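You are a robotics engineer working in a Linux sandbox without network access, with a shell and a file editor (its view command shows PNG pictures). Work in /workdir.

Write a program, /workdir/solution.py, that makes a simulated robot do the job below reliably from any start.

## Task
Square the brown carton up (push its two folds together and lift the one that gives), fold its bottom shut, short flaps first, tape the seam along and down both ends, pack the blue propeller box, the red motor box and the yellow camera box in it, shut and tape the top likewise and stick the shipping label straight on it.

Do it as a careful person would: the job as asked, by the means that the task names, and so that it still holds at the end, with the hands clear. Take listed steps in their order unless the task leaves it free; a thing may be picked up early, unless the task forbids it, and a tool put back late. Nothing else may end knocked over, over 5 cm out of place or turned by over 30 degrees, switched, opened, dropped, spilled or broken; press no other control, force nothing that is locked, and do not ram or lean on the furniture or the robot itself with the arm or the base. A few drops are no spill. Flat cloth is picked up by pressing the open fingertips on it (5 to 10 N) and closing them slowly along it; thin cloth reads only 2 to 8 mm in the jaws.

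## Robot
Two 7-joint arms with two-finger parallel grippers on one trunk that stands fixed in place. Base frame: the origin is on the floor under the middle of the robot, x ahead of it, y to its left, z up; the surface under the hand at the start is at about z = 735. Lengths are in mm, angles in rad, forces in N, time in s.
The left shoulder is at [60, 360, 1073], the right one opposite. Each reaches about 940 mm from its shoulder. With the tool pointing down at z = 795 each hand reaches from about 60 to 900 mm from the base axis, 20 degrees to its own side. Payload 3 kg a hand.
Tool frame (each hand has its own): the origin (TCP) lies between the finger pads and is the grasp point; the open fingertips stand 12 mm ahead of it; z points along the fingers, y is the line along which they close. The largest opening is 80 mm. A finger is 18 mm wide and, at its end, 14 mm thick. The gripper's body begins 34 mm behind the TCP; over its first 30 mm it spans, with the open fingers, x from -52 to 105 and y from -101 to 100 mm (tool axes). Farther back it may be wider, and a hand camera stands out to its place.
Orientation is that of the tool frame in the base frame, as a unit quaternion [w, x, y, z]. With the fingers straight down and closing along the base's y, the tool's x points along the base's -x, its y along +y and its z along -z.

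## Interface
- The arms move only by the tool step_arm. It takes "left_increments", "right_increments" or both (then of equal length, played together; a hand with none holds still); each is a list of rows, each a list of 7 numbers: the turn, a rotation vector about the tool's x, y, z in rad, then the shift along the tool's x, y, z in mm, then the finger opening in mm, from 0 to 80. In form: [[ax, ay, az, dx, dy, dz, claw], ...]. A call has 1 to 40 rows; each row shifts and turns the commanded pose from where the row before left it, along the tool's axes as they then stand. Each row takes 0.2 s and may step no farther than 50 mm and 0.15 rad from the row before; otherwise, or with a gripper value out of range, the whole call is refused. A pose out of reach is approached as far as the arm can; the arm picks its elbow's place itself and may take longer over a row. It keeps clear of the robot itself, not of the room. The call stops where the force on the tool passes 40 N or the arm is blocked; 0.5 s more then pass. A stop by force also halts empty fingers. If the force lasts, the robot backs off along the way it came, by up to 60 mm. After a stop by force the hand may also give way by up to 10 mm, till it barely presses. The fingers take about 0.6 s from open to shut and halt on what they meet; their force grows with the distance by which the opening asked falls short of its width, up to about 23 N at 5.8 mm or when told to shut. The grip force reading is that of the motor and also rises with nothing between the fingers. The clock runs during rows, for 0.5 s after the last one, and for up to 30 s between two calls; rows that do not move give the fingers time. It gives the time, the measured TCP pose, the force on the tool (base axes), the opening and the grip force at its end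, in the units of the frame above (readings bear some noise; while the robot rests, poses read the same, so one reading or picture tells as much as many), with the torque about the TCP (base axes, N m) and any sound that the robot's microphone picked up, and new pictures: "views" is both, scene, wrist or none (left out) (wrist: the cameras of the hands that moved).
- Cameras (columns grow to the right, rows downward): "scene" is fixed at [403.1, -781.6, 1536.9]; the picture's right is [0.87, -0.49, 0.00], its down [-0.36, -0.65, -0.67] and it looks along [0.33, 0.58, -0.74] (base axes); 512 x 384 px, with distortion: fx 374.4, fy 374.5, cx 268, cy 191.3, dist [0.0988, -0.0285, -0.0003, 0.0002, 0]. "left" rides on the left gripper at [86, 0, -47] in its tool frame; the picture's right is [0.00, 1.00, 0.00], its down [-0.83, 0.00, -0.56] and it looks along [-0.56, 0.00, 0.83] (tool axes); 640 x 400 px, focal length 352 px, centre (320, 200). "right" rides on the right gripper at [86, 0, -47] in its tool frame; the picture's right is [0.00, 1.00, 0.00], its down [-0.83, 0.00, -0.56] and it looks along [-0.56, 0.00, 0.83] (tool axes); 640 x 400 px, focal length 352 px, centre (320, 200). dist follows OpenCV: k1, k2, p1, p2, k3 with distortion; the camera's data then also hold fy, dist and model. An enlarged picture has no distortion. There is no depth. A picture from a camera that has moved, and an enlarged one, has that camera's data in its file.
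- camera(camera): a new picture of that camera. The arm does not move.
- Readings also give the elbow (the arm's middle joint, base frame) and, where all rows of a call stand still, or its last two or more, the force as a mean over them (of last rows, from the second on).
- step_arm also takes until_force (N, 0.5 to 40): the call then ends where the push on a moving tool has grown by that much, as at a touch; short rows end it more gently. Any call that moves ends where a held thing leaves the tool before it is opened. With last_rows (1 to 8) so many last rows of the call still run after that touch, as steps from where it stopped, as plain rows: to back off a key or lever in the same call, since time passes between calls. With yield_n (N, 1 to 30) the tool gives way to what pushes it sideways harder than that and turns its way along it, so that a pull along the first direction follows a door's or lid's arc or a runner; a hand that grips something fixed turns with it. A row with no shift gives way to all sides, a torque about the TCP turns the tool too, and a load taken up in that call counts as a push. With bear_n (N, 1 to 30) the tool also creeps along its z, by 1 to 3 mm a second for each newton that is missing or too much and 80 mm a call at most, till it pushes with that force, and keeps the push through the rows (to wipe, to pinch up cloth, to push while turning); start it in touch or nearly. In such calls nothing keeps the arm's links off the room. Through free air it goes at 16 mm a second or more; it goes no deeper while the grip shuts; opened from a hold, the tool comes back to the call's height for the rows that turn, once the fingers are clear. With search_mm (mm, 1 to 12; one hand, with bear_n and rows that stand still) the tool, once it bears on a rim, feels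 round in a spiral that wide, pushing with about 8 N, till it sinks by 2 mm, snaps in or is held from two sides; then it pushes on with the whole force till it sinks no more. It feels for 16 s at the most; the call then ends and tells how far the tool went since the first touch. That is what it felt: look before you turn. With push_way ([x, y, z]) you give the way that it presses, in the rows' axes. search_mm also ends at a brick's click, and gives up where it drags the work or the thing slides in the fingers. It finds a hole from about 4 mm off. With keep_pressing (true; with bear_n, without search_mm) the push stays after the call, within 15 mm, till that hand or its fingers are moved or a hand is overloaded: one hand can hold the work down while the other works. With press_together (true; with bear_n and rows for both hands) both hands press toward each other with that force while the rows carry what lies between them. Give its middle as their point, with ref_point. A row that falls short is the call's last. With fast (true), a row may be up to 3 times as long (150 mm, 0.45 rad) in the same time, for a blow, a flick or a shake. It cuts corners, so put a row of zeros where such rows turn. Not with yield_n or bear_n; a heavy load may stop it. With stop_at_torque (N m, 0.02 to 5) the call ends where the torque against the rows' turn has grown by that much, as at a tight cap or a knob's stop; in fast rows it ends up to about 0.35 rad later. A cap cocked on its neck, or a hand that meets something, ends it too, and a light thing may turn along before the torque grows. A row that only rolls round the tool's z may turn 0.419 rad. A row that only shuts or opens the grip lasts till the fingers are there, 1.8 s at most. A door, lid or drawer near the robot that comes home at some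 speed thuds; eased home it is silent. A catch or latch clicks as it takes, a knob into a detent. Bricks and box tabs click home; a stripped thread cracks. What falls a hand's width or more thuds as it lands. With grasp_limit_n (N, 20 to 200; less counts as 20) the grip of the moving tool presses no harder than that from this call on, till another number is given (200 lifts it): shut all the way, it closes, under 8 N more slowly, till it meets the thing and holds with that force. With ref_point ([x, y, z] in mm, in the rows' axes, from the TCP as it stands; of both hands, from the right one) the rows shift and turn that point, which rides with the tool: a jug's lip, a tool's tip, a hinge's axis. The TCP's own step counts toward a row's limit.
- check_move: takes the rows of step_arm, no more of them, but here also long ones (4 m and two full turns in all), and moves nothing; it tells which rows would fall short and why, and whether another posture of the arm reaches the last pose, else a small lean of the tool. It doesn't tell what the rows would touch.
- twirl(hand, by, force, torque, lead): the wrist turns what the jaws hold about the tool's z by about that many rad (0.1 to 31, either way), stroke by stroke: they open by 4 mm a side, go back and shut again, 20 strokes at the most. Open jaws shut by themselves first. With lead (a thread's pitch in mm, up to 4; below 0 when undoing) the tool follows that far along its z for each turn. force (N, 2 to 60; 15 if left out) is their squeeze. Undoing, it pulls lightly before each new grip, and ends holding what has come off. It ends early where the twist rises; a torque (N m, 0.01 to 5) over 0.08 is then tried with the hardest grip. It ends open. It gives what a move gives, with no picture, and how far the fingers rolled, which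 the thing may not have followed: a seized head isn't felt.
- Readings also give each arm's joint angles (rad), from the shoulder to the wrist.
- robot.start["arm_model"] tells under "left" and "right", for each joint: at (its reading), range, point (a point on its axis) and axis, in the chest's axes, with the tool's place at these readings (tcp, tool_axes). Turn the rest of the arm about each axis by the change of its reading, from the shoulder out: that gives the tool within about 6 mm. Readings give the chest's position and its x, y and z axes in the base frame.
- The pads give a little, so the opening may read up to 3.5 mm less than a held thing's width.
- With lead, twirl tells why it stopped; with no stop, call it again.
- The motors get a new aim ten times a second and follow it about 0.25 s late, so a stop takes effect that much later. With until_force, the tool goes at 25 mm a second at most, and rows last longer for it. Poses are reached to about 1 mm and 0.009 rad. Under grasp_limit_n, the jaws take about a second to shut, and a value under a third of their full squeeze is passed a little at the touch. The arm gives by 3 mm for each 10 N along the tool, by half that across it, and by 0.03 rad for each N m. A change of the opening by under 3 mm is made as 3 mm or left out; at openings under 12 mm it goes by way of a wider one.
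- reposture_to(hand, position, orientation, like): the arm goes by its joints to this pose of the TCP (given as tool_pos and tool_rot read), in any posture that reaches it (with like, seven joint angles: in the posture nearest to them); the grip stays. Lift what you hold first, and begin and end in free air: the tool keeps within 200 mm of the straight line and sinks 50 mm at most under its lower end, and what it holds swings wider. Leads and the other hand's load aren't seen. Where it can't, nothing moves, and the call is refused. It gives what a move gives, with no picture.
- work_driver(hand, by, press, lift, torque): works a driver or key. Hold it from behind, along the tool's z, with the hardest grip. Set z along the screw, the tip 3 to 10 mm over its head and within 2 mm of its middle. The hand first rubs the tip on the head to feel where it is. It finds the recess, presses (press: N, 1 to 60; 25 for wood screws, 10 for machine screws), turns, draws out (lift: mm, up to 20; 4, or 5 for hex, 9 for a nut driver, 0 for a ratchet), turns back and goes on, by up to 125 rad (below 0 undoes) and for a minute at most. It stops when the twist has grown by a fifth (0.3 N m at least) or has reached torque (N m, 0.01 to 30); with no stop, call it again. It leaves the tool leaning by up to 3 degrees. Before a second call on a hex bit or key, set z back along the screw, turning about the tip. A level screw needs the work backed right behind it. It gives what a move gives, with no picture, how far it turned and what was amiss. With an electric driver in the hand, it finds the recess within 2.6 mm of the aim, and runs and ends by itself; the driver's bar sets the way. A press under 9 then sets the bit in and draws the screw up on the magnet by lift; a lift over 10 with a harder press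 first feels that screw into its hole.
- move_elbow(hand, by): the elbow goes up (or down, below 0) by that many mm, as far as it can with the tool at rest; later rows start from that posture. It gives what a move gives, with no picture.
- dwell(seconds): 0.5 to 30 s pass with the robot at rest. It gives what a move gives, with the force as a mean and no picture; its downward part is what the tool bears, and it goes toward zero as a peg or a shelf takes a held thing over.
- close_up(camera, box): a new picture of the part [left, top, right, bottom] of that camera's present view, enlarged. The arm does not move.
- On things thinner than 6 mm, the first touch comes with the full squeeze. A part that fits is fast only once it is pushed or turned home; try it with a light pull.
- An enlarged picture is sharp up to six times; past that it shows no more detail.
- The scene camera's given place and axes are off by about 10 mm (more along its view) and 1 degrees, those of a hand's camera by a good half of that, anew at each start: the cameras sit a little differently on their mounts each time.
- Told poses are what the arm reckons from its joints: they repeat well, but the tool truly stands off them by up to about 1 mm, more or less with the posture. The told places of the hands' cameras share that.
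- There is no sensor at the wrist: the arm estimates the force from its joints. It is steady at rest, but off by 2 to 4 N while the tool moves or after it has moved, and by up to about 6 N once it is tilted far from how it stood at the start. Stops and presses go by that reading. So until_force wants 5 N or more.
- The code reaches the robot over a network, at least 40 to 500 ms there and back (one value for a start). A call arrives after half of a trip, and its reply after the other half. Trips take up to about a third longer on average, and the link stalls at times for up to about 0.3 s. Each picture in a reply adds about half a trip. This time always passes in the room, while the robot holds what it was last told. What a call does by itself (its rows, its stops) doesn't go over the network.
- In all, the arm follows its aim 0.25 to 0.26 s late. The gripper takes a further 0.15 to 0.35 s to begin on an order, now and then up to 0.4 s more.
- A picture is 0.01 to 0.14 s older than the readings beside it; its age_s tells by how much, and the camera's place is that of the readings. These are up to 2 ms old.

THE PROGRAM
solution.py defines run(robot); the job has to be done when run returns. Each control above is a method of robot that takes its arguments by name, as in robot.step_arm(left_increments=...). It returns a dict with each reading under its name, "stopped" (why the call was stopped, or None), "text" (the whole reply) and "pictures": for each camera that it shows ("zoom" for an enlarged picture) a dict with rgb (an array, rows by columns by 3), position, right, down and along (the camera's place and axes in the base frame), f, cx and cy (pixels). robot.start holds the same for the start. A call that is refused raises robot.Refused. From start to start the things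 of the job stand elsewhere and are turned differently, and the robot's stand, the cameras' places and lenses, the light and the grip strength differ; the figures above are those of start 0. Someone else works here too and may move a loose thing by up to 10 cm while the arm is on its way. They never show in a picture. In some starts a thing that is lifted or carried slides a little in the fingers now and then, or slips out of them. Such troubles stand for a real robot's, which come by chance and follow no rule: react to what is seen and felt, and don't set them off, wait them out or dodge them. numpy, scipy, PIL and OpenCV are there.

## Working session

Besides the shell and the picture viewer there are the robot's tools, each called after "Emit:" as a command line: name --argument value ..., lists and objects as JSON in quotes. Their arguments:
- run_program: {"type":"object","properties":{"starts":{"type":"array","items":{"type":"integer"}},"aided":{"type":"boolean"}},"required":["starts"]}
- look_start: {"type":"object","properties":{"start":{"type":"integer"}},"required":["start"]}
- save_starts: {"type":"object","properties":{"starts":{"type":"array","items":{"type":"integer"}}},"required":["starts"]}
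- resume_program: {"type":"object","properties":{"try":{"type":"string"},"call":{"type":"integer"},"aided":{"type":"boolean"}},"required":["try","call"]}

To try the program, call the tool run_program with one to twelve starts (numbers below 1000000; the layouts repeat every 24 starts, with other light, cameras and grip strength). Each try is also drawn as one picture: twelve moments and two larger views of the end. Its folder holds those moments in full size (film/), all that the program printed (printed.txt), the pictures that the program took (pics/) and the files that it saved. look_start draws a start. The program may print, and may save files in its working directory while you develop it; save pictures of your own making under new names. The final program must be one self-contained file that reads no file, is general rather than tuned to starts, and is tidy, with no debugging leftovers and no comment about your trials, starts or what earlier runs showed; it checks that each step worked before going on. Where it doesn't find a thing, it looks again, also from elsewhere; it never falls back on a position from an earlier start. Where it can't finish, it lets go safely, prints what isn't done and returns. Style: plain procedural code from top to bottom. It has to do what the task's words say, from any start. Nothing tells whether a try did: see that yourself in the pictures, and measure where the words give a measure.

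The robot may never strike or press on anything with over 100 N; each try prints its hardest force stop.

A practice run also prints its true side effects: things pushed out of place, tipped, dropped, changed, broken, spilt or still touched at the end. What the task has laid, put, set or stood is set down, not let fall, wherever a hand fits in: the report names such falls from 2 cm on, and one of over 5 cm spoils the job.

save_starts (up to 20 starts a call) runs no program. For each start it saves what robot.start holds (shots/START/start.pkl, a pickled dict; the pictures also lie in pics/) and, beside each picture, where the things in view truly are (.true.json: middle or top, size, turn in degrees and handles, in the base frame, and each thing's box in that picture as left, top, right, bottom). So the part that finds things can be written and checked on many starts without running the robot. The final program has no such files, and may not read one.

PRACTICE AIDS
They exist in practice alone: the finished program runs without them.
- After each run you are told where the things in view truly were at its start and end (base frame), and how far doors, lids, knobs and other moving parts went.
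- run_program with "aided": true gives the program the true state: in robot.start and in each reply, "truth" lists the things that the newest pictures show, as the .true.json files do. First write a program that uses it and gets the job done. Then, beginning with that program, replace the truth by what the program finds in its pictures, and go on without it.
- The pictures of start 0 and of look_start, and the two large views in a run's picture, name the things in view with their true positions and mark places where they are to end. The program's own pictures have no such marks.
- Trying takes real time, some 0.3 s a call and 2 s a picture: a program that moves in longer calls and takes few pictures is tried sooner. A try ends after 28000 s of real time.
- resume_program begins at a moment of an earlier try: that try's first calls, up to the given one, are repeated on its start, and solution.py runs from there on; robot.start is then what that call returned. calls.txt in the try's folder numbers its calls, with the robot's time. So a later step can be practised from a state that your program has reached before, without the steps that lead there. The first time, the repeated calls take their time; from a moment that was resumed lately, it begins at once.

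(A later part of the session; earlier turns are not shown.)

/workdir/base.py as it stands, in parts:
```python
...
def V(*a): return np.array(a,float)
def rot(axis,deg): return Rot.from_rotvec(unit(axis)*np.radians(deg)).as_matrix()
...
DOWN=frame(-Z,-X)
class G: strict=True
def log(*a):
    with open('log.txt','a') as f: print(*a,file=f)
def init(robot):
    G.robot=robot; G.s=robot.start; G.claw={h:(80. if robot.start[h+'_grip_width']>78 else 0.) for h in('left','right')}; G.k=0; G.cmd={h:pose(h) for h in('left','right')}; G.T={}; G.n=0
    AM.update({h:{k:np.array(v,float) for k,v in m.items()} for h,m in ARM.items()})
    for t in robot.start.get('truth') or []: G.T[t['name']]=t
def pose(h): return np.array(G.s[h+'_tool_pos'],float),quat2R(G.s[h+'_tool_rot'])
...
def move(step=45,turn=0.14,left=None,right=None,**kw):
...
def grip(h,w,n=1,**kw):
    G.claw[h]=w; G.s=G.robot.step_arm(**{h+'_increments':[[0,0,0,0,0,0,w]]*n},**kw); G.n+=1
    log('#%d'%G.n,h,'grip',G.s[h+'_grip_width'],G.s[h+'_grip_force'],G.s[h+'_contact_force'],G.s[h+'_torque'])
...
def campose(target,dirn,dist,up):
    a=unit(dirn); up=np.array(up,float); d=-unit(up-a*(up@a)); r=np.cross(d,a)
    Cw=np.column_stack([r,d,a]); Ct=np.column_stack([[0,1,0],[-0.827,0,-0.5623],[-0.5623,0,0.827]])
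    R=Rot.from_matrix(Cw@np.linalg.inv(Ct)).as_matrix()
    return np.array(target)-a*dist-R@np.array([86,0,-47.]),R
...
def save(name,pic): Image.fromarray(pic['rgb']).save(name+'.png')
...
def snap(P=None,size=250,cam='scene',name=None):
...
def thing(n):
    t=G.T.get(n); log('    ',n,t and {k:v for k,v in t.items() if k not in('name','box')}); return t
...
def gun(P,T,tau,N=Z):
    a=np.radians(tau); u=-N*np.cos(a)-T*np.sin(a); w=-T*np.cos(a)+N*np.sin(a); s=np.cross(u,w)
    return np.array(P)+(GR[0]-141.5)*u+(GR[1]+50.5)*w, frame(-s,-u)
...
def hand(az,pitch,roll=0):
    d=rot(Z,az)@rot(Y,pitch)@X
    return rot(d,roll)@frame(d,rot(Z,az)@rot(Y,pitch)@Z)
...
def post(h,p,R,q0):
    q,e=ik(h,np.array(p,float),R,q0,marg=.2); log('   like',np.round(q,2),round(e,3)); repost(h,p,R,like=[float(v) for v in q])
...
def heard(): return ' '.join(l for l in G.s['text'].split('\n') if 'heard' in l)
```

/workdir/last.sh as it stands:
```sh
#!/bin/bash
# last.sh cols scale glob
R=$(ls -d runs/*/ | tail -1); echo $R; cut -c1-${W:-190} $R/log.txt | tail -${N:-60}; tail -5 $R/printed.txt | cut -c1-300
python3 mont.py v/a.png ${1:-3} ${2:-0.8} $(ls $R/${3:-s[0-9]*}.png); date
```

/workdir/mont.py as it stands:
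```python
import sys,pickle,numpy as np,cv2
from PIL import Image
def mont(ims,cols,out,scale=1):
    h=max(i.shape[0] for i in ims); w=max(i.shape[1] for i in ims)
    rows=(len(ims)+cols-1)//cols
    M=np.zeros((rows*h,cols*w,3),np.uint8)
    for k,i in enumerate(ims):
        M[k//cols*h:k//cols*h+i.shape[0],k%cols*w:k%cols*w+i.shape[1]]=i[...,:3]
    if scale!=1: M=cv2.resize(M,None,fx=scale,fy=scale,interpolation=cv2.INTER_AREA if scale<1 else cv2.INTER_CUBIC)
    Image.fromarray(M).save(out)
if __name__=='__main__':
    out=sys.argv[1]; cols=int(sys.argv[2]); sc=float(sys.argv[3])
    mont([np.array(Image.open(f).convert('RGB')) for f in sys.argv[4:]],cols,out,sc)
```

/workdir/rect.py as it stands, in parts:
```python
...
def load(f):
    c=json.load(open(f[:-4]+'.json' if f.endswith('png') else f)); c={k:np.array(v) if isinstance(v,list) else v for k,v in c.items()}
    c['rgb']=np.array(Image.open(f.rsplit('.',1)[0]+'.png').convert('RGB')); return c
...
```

View /workdir/v/a.png

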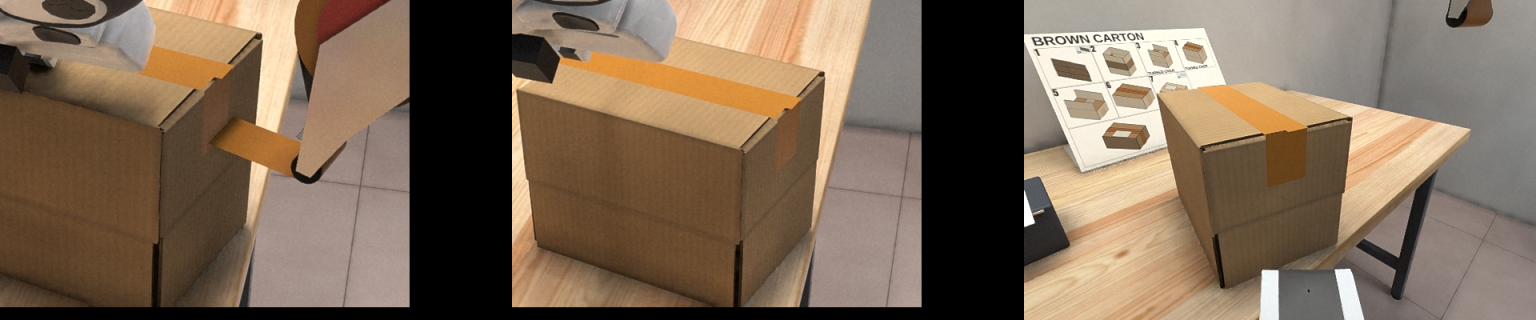

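```bash
cd /workdir
cat rect.py; python3 - <<'EOF'
import pickle
s=pickle.load(open('/workdir/shots/3/start.pkl','rb')); print(s.keys()); print({k:(v if k!='rgb' else v.shape) for k,v in s['pictures']['scene'].items()})
EOF
```

```text
import json,numpy as np,cv2
from PIL import Image
def load(f):
    c=json.load(open(f[:-4]+'.json' if f.endswith('png') else f)); c={k:np.array(v) if isinstance(v,list) else v for k,v in c.items()}
    c['rgb']=np.array(Image.open(f.rsplit('.',1)[0]+'.png').convert('RGB')); return c
def rect(c,O,U,W,ur,wr,res=.3,st=20):
    xs=np.arange(*ur,res); ys=np.arange(wr[1],wr[0],-res); A,B=np.meshgrid(xs,ys)
    P=np.array(O)+A[...,None]*np.array(U)+B[...,None]*np.array(W)-c['position']
    z=P@c['along']; u=c['cx']+c['f']*(P@c['right'])/z; v=c['cy']+c['f']*(P@c['down'])/z
    o=cv2.remap(c['rgb'],(u-.5).astype('f4'),(v-.5).astype('f4'),cv2.INTER_CUBIC); g=o.copy()
    if st:
      for x in range(-1000,1000,st):
        i=int((x-xs[0])/res); cv2.line(g,(i,0),(i,3000),(0,255,0) if x else (255,0,0),1)
        j=int((ys[0]-x)/res); cv2.line(g,(0,j),(3000,j),(0,255,0) if x else (255,0,0),1)
      o=cv2.addWeighted(o,.6,g,.4,0)
      for x in range(-1000,1000,st):
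        cv2.putText(o,str(x),(int((x-xs[0])/res),12),0,.35,(0,0,255)); cv2.putText(o,str(x),(0,int((ys[0]-x)/res)),0,.35,(0,0,255))
    return o
dict_keys(['stopped', 'text', 'time_s', 'left_tool_pos', 'left_tool_rot', 'left_contact_force', 'left_torque', 'left_grip_width', 'left_grip_force', 'left_joint angles', 'left_elbow', 'right_tool_pos', 'right_tool_rot', 'right_contact_force', 'right_torque', 'right_grip_width', 'right_grip_force', 'right_joint angles', 'right_elbow', 'chest position', 'chest axes', 'pictures', 'arm_model'])
{'position': array([ -183.6, -1063.9,  1963.9]), 'right': array([ 0.6985, -0.7156,  0.    ]), 'down': array([-0.4672, -0.456 , -0.7575]), 'along': array([ 0.5421,  0.5291, -0.6528]), 'f': 518.2, 'cx': 268.0, 'cy': 191.3, 'fy': 518.4, 'dist': array([ 0.0988, -0.0285, -0.0003,  0.0002,  0.    ]), 'model': 'radial', 'age_s': 0.086, 'rgb': (384, 512, 3)}
```

```bash
cd /workdir; cat > /tmp/t.py <<'EOF'
import pickle,numpy as np,cv2
from PIL import Image
tiles=[]
for n in range(24):
    c=pickle.load(open(f'shots/{n}/start.pkl','rb'))['pictures']['scene']
    res=4; xs=np.arange(1150,400,-res); ys=np.arange(520,-800,-res); Yy,Xx=np.meshgrid(ys,xs)
    P=np.stack([Xx,Yy,0*Xx+735],-1)-c['position']; z=P@c['along']; a=P@c['right']/z; b=P@c['down']/z
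    r2=a*a+b*b; d=c.get('dist',np.zeros(5)); k=1+d[0]*r2+d[1]*r2*r2
    o=cv2.remap(c['rgb'],(c['cx']+c['f']*a*k).astype('f4'),(c['cy']+c['f']*b*k).astype('f4'),cv2.INTER_AREA)
    for x in (450,500,550): j=int((1150-x)/res); o[j,::4]=(0,255,0)
    for y in (0,): j=int((520-y)/res); o[::4,j]=(0,255,0)
    cv2.putText(o,str(n),(3,14),0,.5,(255,255,0),2); tiles.append(o)
Image.fromarray(np.vstack([np.hstack(tiles[i:i+4]) for i in range(0,24,4)])).save('v/a.png')
EOF
python3 /tmp/t.py
```

```text
(no output)
```

View /workdir/v/a.png

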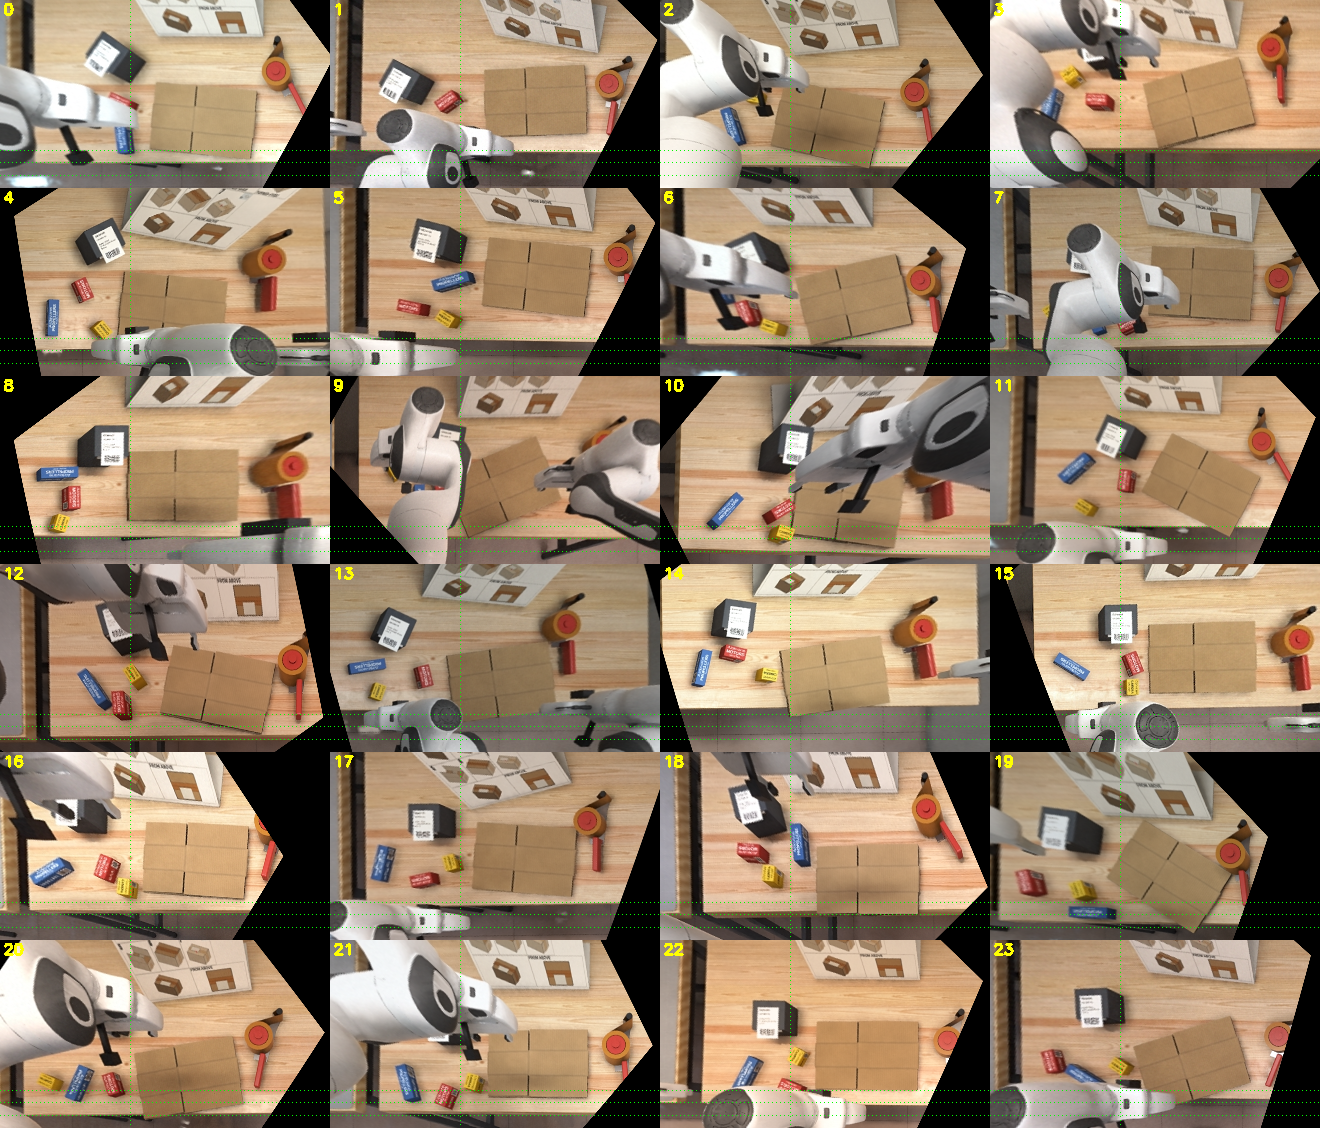

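```bash
cd /workdir
tail -1 runs/031*/calls.txt; cat base.py > solution.py; cat >> solution.py <<'EOF'
def run(robot):
    init(robot); G.claw={'left':30,'right':0}
    Lb=V(805,185,810)
    move(left=[(V(480,200,960),pose('left')[1]),campose(V(760,185,800),V(.45,-.7,-.45),190,Z)]); snap(cam='left'); log(G.s['left_joint angles']); thing('shipping label'); thing('label feeder')
    R=hand(0,40,-90); P=V(759,185,810)
    d=R[:,2]
    move(left=[(V(600,230,980),pose('left')[1])]); post('left',V(600,190,980),R,[.6,.5,0,2,-1.5,2.4,.5])
    move(left=[(P-d*100,R),(P-X*45,R)]); snap(cam='left'); move(left=[(P,R)],step=8); snap(Lb,70); grip('left',0,3); snap(Lb,70); log(heard())
    for k in(10,25,50,90,130):
        move(left=[(P+V(-.3*k,0,k*.8),R)],step=6); log(heard()); snap(Lb+V(-20,0,k*.4),90); thing('shipping label')
    thing('label feeder')
EOF
```

```text
252 261.2 s camera
```

Emit:
resume_program --try "runs/031_start8" --call 252 --aided true

```text
start 8: the program ran to its end; ended at 264 s after 2 calls; force stops 1, the hardest at 45 N; side effects: order gun is still touched; order motors is still touched; picture: runs/032_start8/film.png
truly, at the start (base frame, mm): brown carton middle [705.0, -70.0, 737.0], turned -90.0 degrees; blue propeller box middle [747.0, 333.0, 750.0], turned 92.0 degrees; brown carton inside top [660.0, -70.0, 823.0], turned -90.0 degrees; red motor box middle [651.0, 280.0, 752.0], turned -178.0 degrees; yellow camera box middle [554.0, 326.0, 752.0], turned -17.0 degrees; shipping label middle [805.0, 185.0, 810.0], turned -90.0 degrees; brown carton back bottom flap middle [611.0, -240.0, 747.0], turned to 0.0 degrees (shut 90.0, open 0.0); brown carton back wall middle [705.0, -240.0, 747.0], turned to 178.0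 degrees (shut 90.0, open 0.0); brown carton front bottom flap middle [611.0, -70.0, 737.0], turned to 0.0 degrees (shut 90.0, open 0.0); brown carton left bottom flap middle [615.0, -35.0, 744.0], turned to 0.0 degrees (shut 90.0, open 0.0); brown carton left wall middle [705.0, -35.0, 744.0], turned to 2.0 degrees (shut 90.0, open 0.0); brown carton back top flap middle [799.0, -240.0, 747.0], turned to 0.0 degrees (shut 90.0, open 0.0); brown carton front top flap middle [799.0, -70.0, 737.0], turned to 0.0 degrees (shut 90.0, open 0.0); brown carton left top flap middle [795.0, -35.0, 744.0], turned to 0.0 degrees (shut 90.0, open 0.0); red tape gun middle [719.0, -488.0, 764.0], turned 5.0 degrees
truly, at the end (base frame, mm): brown carton middle [631.0, -183.0, 871.0], turned -15.0 degrees; blue propeller box middle [747.0, 333.0, 750.0], turned 92.0 degrees; brown carton inside top [653.0, -99.0, 916.0], turned -15.0 degrees; shipping label middle [805.0, 185.0, 810.0], turned -90.0 degrees; red tape gun middle [412.0, -285.0, 1167.0], turned -17.0 degrees; label feeder middle [831.0, 185.0, 772.0], turned -90.0 degrees; brown carton back wall middle [682.0, -16.0, 871.0], turned to 92.2 degrees (shut 90.0, open 0.0); brown carton back top flap middle [681.0, -17.0, 778.0], turned to 1.3 degrees (shut 90.0, open 0.0); brown carton back bottom flap middle [671.0, -58.0, 922.0], turned to 90.4 degrees (shut 90.0, open 0.0); brown carton left top flap middle [539.0, -68.0, 782.0], turned to 0.0 degrees (shut 90.0, open 0.0); brown carton left wall middle [539.0, -68.0, 871.0], turned to 87.8 degrees (shut 90.0, open 0.0); brown carton left bottom flap middle [580.0, -81.0, 917.0], turned to 91.1 degrees (shut 90.0, open 0.0); brown carton front bottom flap middle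 [642.0, -141.0, 922.0], turned to 90.2 degrees (shut 90.0, open 0.0)
truly, parts that move: brown carton back bottom flap turns from 90 (shut) to 0 (open) degrees: 0 at the start, 0 to 90.4 on the way, 90.4 at the end; brown carton back wall turns from 90 (shut) to 0 (open) degrees: 178 at the start, 92.2 to 178 on the way, 92.2 at the end; brown carton front bottom flap turns from 90 (shut) to 0 (open) degrees: 0 at the start, 0 to 90.3 on the way, 90.2 at the end; brown carton left bottom flap turns from 90 (shut) to 0 (open) degrees: 0 at the start, 0 to 91.2 on the way, 91.1 at the end; brown carton left wall turns from 90 (shut) to 0 (open) degrees: 2 at the start, 2 to 87.8 on the way, 87.8 at the end; brown carton back top flap turns from 90 (shut) to 0 (open) degrees: 0 at the start, 0 to 2.6 on the way, 1.3 at the end; brown carton front top flap turns from 90 (shut) to 0 (open) degrees: 0 at the start, 0 to 0 on the way, 0 at the end; brown carton left top flap turns from 90 (shut) to 0 (open) degrees: 0 at the start, 0 to 0 on the way, 0 at the end
```

```bash
cd /workdir; N=70 ./last.sh 3 0.8 | grep -v '^    T\|snap'
```

```text
runs/032_start8/
#1 l (700,279,810) e (-4,-6,17) F (-2,-2,6) g30 stopped in row 11 (left hand):  passed its limit 
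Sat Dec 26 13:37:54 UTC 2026
```

View /workdir/v/a.png

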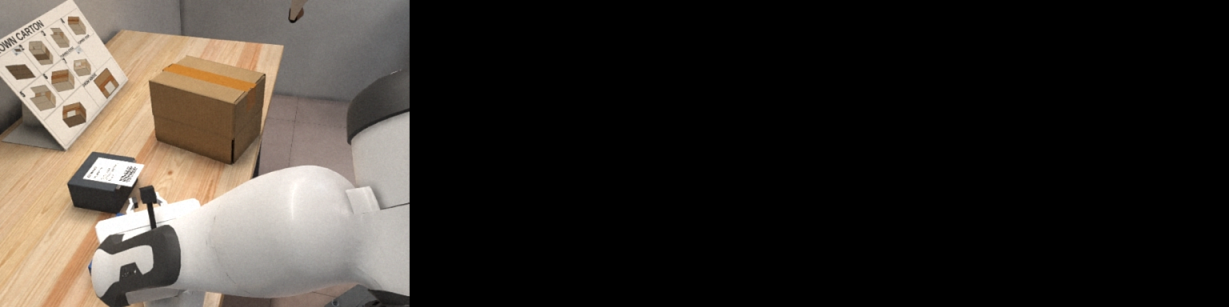

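```bash
cd /workdir; cat base.py > solution.py; cat >> solution.py <<'EOF'
def run(robot):
    init(robot); G.claw={'left':30,'right':0}
    Lb=V(805,185,810); snap(Lb,70)
    R=hand(0,40,-90); P=V(759,185,810)
    d=R[:,2]
    move(left=[(V(450,230,1020),pose('left')[1])]); post('left',V(600,190,1020),R,[.6,.5,0,2,-1.5,2.4,.5])
    move(left=[(P-d*100,R),(P-X*45,R)]); snap(cam='left'); move(left=[(P,R)],step=8); snap(Lb,70); grip('left',0,3); snap(Lb,70); log(heard())
    for k in(10,25,50,90,130):
        move(left=[(P+V(-.3*k,0,k*.8),R)],step=6); log(heard()); snap(Lb+V(-20,0,k*.4),90); thing('shipping label')
    thing('label feeder')
EOF
```

```text
(no output)
```

Emit:
resume_program --try "runs/031_start8" --call 252 --aided true

```text
start 8: the program ran to its end; ended at 285 s after 27 calls; force stops 0; side effects: order label is still touched; order gun is still touched; picture: runs/033_start8/film.png
truly, at the start (base frame, mm): brown carton middle [705.0, -70.0, 737.0], turned -90.0 degrees; blue propeller box middle [747.0, 333.0, 750.0], turned 92.0 degrees; brown carton inside top [660.0, -70.0, 823.0], turned -90.0 degrees; red motor box middle [651.0, 280.0, 752.0], turned -178.0 degrees; yellow camera box middle [554.0, 326.0, 752.0], turned -17.0 degrees; shipping label middle [805.0, 185.0, 810.0], turned -90.0 degrees; brown carton back bottom flap middle [611.0, -240.0, 747.0], turned to 0.0 degrees (shut 90.0, open 0.0); brown carton back wall middle [705.0, -240.0, 747.0], turned to 178.0 degrees (shut 90.0, open 0.0); brown carton front bottom flap middle [611.0, -70.0, 737.0], turned to 0.0 degrees (shut 90.0, open 0.0); brown carton left bottom flap middle [615.0, -35.0, 744.0], turned to 0.0 degrees (shut 90.0,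 open 0.0); brown carton left wall middle [705.0, -35.0, 744.0], turned to 2.0 degrees (shut 90.0, open 0.0); brown carton back top flap middle [799.0, -240.0, 747.0], turned to 0.0 degrees (shut 90.0, open 0.0); brown carton front top flap middle [799.0, -70.0, 737.0], turned to 0.0 degrees (shut 90.0, open 0.0); brown carton left top flap middle [795.0, -35.0, 744.0], turned to 0.0 degrees (shut 90.0, open 0.0); red tape gun middle [719.0, -488.0, 764.0], turned 5.0 degrees
truly, at the end (base frame, mm): blue propeller box middle [747.0, 333.0, 750.0], turned 92.0 degrees; red motor box middle [651.0, 280.0, 752.0], turned -178.0 degrees; yellow camera box middle [554.0, 326.0, 752.0], turned -17.0 degrees; shipping label middle [750.0, 185.0, 877.0], turned -90.0 degrees; red tape gun middle [412.0, -285.0, 1167.0], turned -17.0 degrees; label feeder middle [831.0, 185.0, 772.0], turned -90.0 degrees; brown carton back bottom flap middle [671.0, -58.0, 922.0], turned to 90.4 degrees (shut 90.0, open 0.0); brown carton left wall middle [539.0, -68.0, 871.0], turned to 87.8 degrees (shut 90.0, open 0.0); brown carton front bottom flap middle [642.0, -141.0, 922.0], turned to 90.2 degrees (shut 90.0, open 0.0); brown carton left top flap middle [539.0, -68.0, 782.0], turned to 0.0 degrees (shut 90.0, open 0.0)
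truly, parts that move: brown carton back bottom flap turns from 90 (shut) to 0 (open) degrees: 0 at the start, 0 to 90.4 on the way, 90.4 at the end; brown carton back wall turns from 90 (shut) to 0 (open) degrees: 178 at the start, 92.2 to 178 on the way, 92.2 at the end; brown carton front bottom flap turns from 90 (shut) to 0 (open) degrees: 0 at the start, 0 to 90.2 on the way, 90.2 at the end; brown carton left bottom flap turns from 90 (shut) to 0 (open) degrees: 0 at the start, 0 to 91.1 on the way, 91.1 at the end; brown carton left wall turns from 90 (shut) to 0 (open) degrees: 2 at the start, 2 to 87.8 on the way, 87.8 at the end; brown carton back top flap turns from 90 (shut) to 0 (open) degrees: 0 at the start, 0 to 1.3 on the way, 1.3 at the end; brown carton front top flap turns from 90 (shut) to 0 (open) degrees: 0 at the start, 0 to 0 on the way, 0 at the end; brown carton left top flap turns from 90 (shut) to 0 (open) degrees: 0 at the start, 0 to 0 on the way, 0 at the end
```

```bash
cd /workdir; N=70 ./last.sh 3 0.8 | grep -v '^    T\|snap'
```

```text
runs/033_start8/
#3 l (450,230,1020) e (0,0,-1) F (-2,-4,-3) g30 
   like [ 0.32 -0.   -0.1   2.34 -1.88  0.18  0.46] 0.0
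#4 left repost [-0.325, 0.0, 0.546, 2.335, -1.883, 0.183, 0.461] None
#5 l (714,185,810) e (-1,-2,0) F (1,-2,0) g30 
#7 l (759,185,810) e (-2,-2,0) F (0,0,-1) g30 
#10 left grip 0.8 44.1 [3.1, -1.4, 27.8] [0.46, -0.86, -0.02]

#13 l (756,185,818) e (6,-2,10) F (17,-6,12) g1 

     shipping label {'centre': [809.0, 185.0, 822.0], 'size': [76.0, 114.0, 0.0], 'yaw': -90.0, 'tilt': 0, 'foot_top_z': [810.0, 833.0]}
#16 l (752,185,830) e (-1,-2,0) F (3,-3,-2) g0 

     shipping label {'centre': [797.0, 185.0, 823.0], 'size': [76.0, 114.0, 0.0], 'yaw': -90.0, 'tilt': 1, 'foot_top_z': [810.0, 836.0]}
#19 l (744,185,850) e (-2,-2,0) F (2,-3,-1) g0 

     shipping label {'centre': [787.0, 185.0, 833.0], 'size': [76.0, 114.0, 0.0], 'yaw': -90.0, 'tilt': 23, 'foot_top_z': [810.0, 855.0]}
#22 l (732,185,882) e (-1,-1,0) F (2,-2,-2) g0 

     shipping label {'centre': [766.0, 186.0, 849.0], 'size': [76.0, 114.0, 0.0], 'yaw': -90.0, 'tilt': 45, 'foot_top_z': [810.0, 888.0]}
#25 l (720,185,914) e (-2,-2,0) F (2,0,-3) g0 

     shipping label {'centre': [750.0, 185.0, 877.0], 'size': [76.0, 114.0, 0.0], 'yaw': -90.0, 'tilt': 51, 'foot_top_z': [835.0, 920.0]}
     label feeder {'centre': [831.0, 185.0, 772.0], 'size': [120.0, 118.0, 75.0], 'yaw': -90.0, 'tilt': 0, 'foot_top_z': [735.0, 810.0]}
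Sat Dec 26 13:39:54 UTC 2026
```

View /workdir/v/a.png

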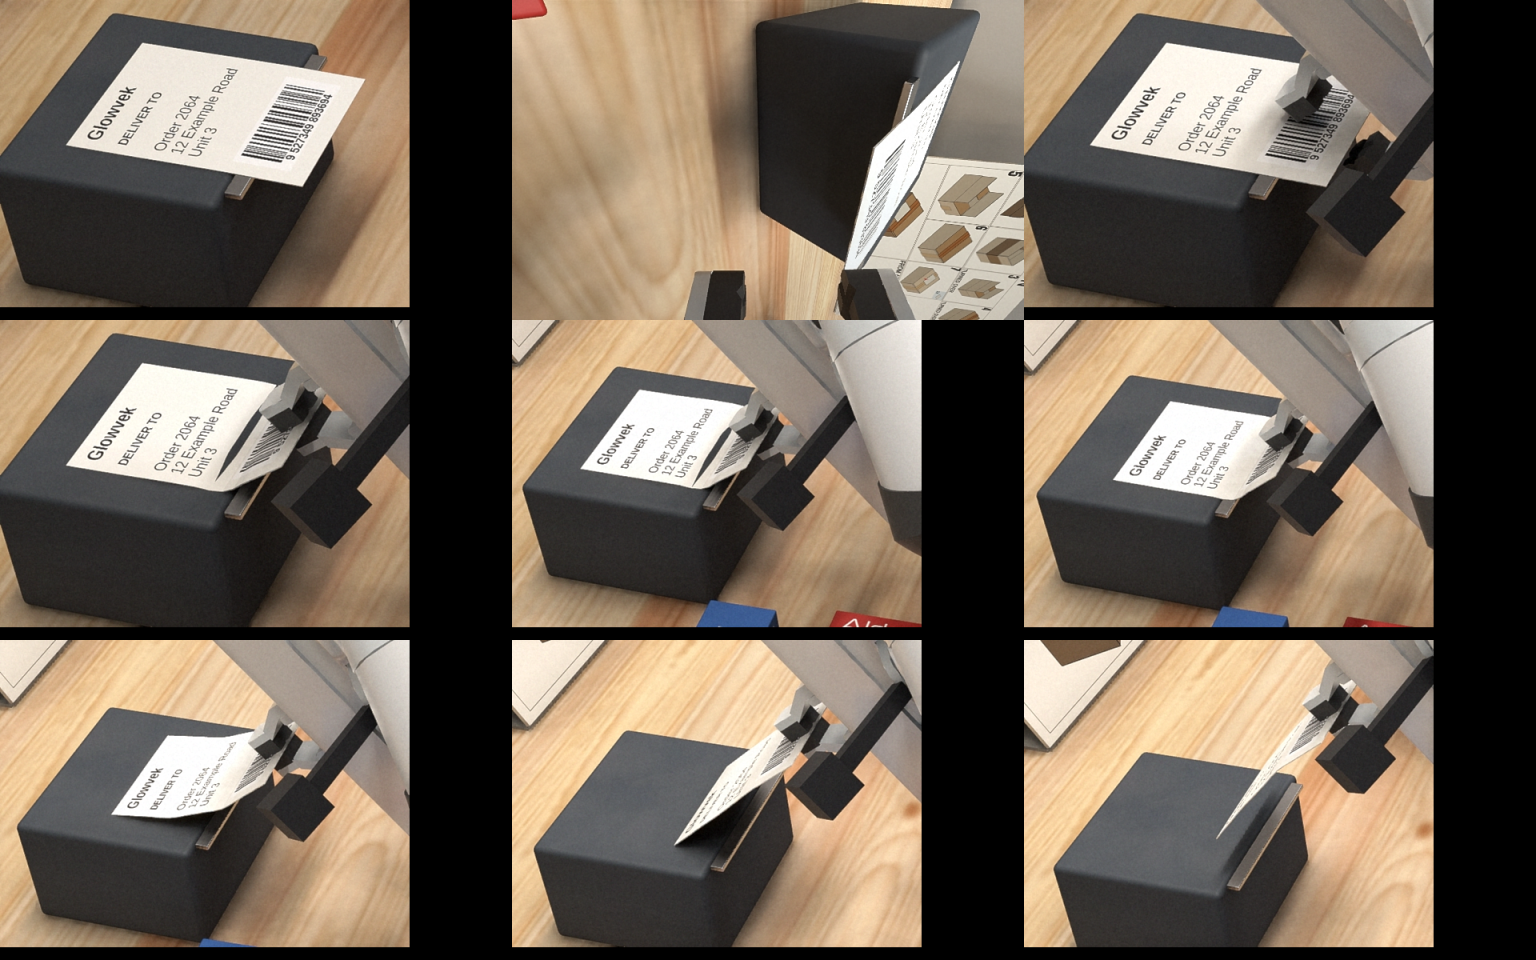

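```bash
cd /workdir
tail -1 runs/033*/calls.txt; cat base.py > solution.py; cat >> solution.py <<'EOF'
def run(robot):
    init(robot); G.claw={'left':0,'right':0}
    D=rot(Z,-14)@X; L=np.cross(Z,D); O=V(656,-100,923.75)+L*45
    def W(a,h,p): return (O+D*a+Z*h,hand(-14,p,-90))
    p,R=pose('left'); move(left=[(p+V(-30,0,130),R),W(-11,130,40)]); log(G.s['left_joint angles']); snap(O,90); thing('shipping label')
    for w in((-11,90,40),(-13,75,42),(-22,55,48),(-32,35,58),(-38,21,65)):
        move(left=[W(*w)],step=6); log(heard()); snap(O,90); thing('shipping label')
    grip('left',24,3); snap(O,90); thing('shipping label')
    move(left=[W(-52,30,65)],step=5); snap(O,90); move(left=[W(-85,50,65),W(-100,110,65)],step=8); snap(O,90); thing('shipping label'); log(heard())
EOF
```

```text
279 284.5 s close_up
```

Emit:
resume_program --try "runs/033_start8" --call 279 --aided true

```text
start 8: the program ran to its end; ended at 304 s after 27 calls; force stops 0; side effects: order gun is still touched; picture: runs/034_start8/film.png
truly, at the start (base frame, mm): brown carton middle [705.0, -70.0, 737.0], turned -90.0 degrees; blue propeller box middle [747.0, 333.0, 750.0], turned 92.0 degrees; brown carton inside top [660.0, -70.0, 823.0], turned -90.0 degrees; red motor box middle [651.0, 280.0, 752.0], turned -178.0 degrees; yellow camera box middle [554.0, 326.0, 752.0], turned -17.0 degrees; shipping label middle [805.0, 185.0, 810.0], turned -90.0 degrees; brown carton back bottom flap middle [611.0, -240.0, 747.0], turned to 0.0 degrees (shut 90.0, open 0.0); brown carton back wall middle [705.0, -240.0, 747.0], turned to 178.0 degrees (shut 90.0, open 0.0); brown carton front bottom flap middle [611.0, -70.0, 737.0], turned to 0.0 degrees (shut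 90.0, open 0.0); brown carton left bottom flap middle [615.0, -35.0, 744.0], turned to 0.0 degrees (shut 90.0, open 0.0); brown carton left wall middle [705.0, -35.0, 744.0], turned to 2.0 degrees (shut 90.0, open 0.0); brown carton back top flap middle [799.0, -240.0, 747.0], turned to 0.0 degrees (shut 90.0, open 0.0); brown carton front top flap middle [799.0, -70.0, 737.0], turned to 0.0 degrees (shut 90.0, open 0.0); brown carton left top flap middle [795.0, -35.0, 744.0], turned to 0.0 degrees (shut 90.0, open 0.0); red tape gun middle [719.0, -488.0, 764.0], turned 5.0 degrees
truly, at the end (base frame, mm): brown carton middle [586.0, -158.0, 871.0], turned 15.0 degrees; blue propeller box middle [747.0, 333.0, 750.0], turned 92.0 degrees; brown carton inside top [564.0, -74.0, 916.0], turned 15.0 degrees; red motor box middle [651.0, 280.0, 752.0], turned -178.0 degrees; yellow camera box middle [554.0, 326.0, 752.0], turned -17.0 degrees; shipping label middle [576.0, -23.0, 979.0], turned -73.0 degrees; red tape gun middle [412.0, -285.0, 1167.0], turned -17.0 degrees; brown carton back bottom flap middle [559.0, -30.0, 922.0], turned to 90.3 degrees (shut 90.0, open 0.0); brown carton front bottom flap middle [575.0, -116.0, 922.0], turned to 90.2 degrees (shut 90.0, open 0.0); brown carton right bottom flap middle [642.0, -51.0, 915.0], turned to 94.4 degrees (shut 90.0, open 0.0); brown carton left bottom flap middle [491.0, -95.0, 918.0], turned to 90.4 degrees (shut 90.0, open 0.0); brown carton back wall middle [547.0, 12.0, 871.0], turned to 92.2 degrees (shut 90.0, open 0.0); brown carton right wall middle [684.0, -42.0, 871.0], turned to 87.8 degrees (shut 90.0, open 0.0); brown carton left wall middle [449.0, -104.0, 871.0], turned to 87.8 degrees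 (shut 90.0, open 0.0); brown carton back top flap middle [548.0, 11.0, 778.0], turned to 1.0 degrees (shut 90.0, open 0.0); brown carton right top flap middle [684.0, -42.0, 782.0], turned to -0.0 degrees (shut 90.0, open 0.0)
truly, parts that move: brown carton back bottom flap turns from 90 (shut) to 0 (open) degrees: 0 at the start, 0 to 90.4 on the way, 90.3 at the end; brown carton back wall turns from 90 (shut) to 0 (open) degrees: 178 at the start, 92.2 to 178 on the way, 92.2 at the end; brown carton front bottom flap turns from 90 (shut) to 0 (open) degrees: 0 at the start, 0 to 90.2 on the way, 90.2 at the end; brown carton left bottom flap turns from 90 (shut) to 0 (open) degrees: 0 at the start, 0 to 91.1 on the way, 90.4 at the end; brown carton left wall turns from 90 (shut) to 0 (open) degrees: 2 at the start, 2 to 87.8 on the way, 87.8 at the end; brown carton back top flap turns from 90 (shut) to 0 (open) degrees: 0 at the start, 0 to 1.3 on the way, 1 at the end; brown carton front top flap turns from 90 (shut) to 0 (open) degrees: 0 at the start, 0 to 0 on the way, 0 at the end; brown carton left top flap turns from 90 (shut) to 0 (open) degrees: 0 at the start, 0 to 0 on the way, 0 at the end
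```

```bash
cd /workdir; N=70 ./last.sh 3 0.8 | grep -v '^    T\|snap\|^$'
```

```text
runs/034_start8/
#1 l (656,-54,1054) e (0,0,-1) F (1,0,-1) g0 
[-0.002, 0.422, 0.663, 1.85, -1.482, 0.457, -0.063]
     shipping label {'centre': [687.0, -59.0, 1016.0], 'size': [76.0, 114.0, 0.0], 'yaw': -103.0, 'tilt': 51, 'foot_top_z': [973.0, 1058.0]}
#4 l (656,-54,1014) e (0,0,-1) F (1,-2,1) g0 
     shipping label {'centre': [687.0, -59.0, 975.0], 'size': [76.0, 114.0, 0.0], 'yaw': -103.0, 'tilt': 52, 'foot_top_z': [932.0, 1019.0]}
#7 l (654,-53,999) e (0,0,-1) F (0,-1,0) g0 
     shipping label {'centre': [689.0, -59.0, 964.0], 'size': [76.0, 114.0, 0.0], 'yaw': -103.0, 'tilt': 46, 'foot_top_z': [923.0, 1004.0]}
#10 l (646,-51,979) e (0,0,-1) F (2,0,0) g0 
     shipping label {'centre': [687.0, -58.0, 954.0], 'size': [76.0, 114.0, 0.0], 'yaw': -103.0, 'tilt': 32, 'foot_top_z': [923.0, 985.0]}
#13 l (636,-49,959) e (0,0,-1) F (1,-2,1) g0 
     shipping label {'centre': [679.0, -56.0, 944.0], 'size': [76.0, 114.0, 0.0], 'yaw': -104.0, 'tilt': 10, 'foot_top_z': [923.0, 965.0]}
#16 l (630,-47,945) e (2,-1,6) F (5,-4,11) g0 
     shipping label {'centre': [674.0, -56.0, 941.0], 'size': [76.0, 114.0, 0.0], 'yaw': -104.0, 'tilt': 2, 'foot_top_z': [923.0, 958.0]}
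#19 left grip 24.4 0.1 [0.2, -2.4, -0.1] [0.49, 0.04, -0.01]
     shipping label {'centre': [668.0, -55.0, 938.0], 'size': [76.0, 114.0, 0.0], 'yaw': -104.0, 'tilt': 5, 'foot_top_z': [923.0, 953.0]}
#22 l (616,-44,954) e (1,0,-1) F (2,-4,-2) g24 
#25 l (570,-32,1034) e (1,0,-1) F (0,0,-2) g24 
     shipping label {'centre': [577.0, -23.0, 979.0], 'size': [76.0, 114.0, 0.0], 'yaw': -73.0, 'tilt': 83, 'foot_top_z': [924.0, 1035.0]}
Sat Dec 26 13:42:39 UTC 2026
```

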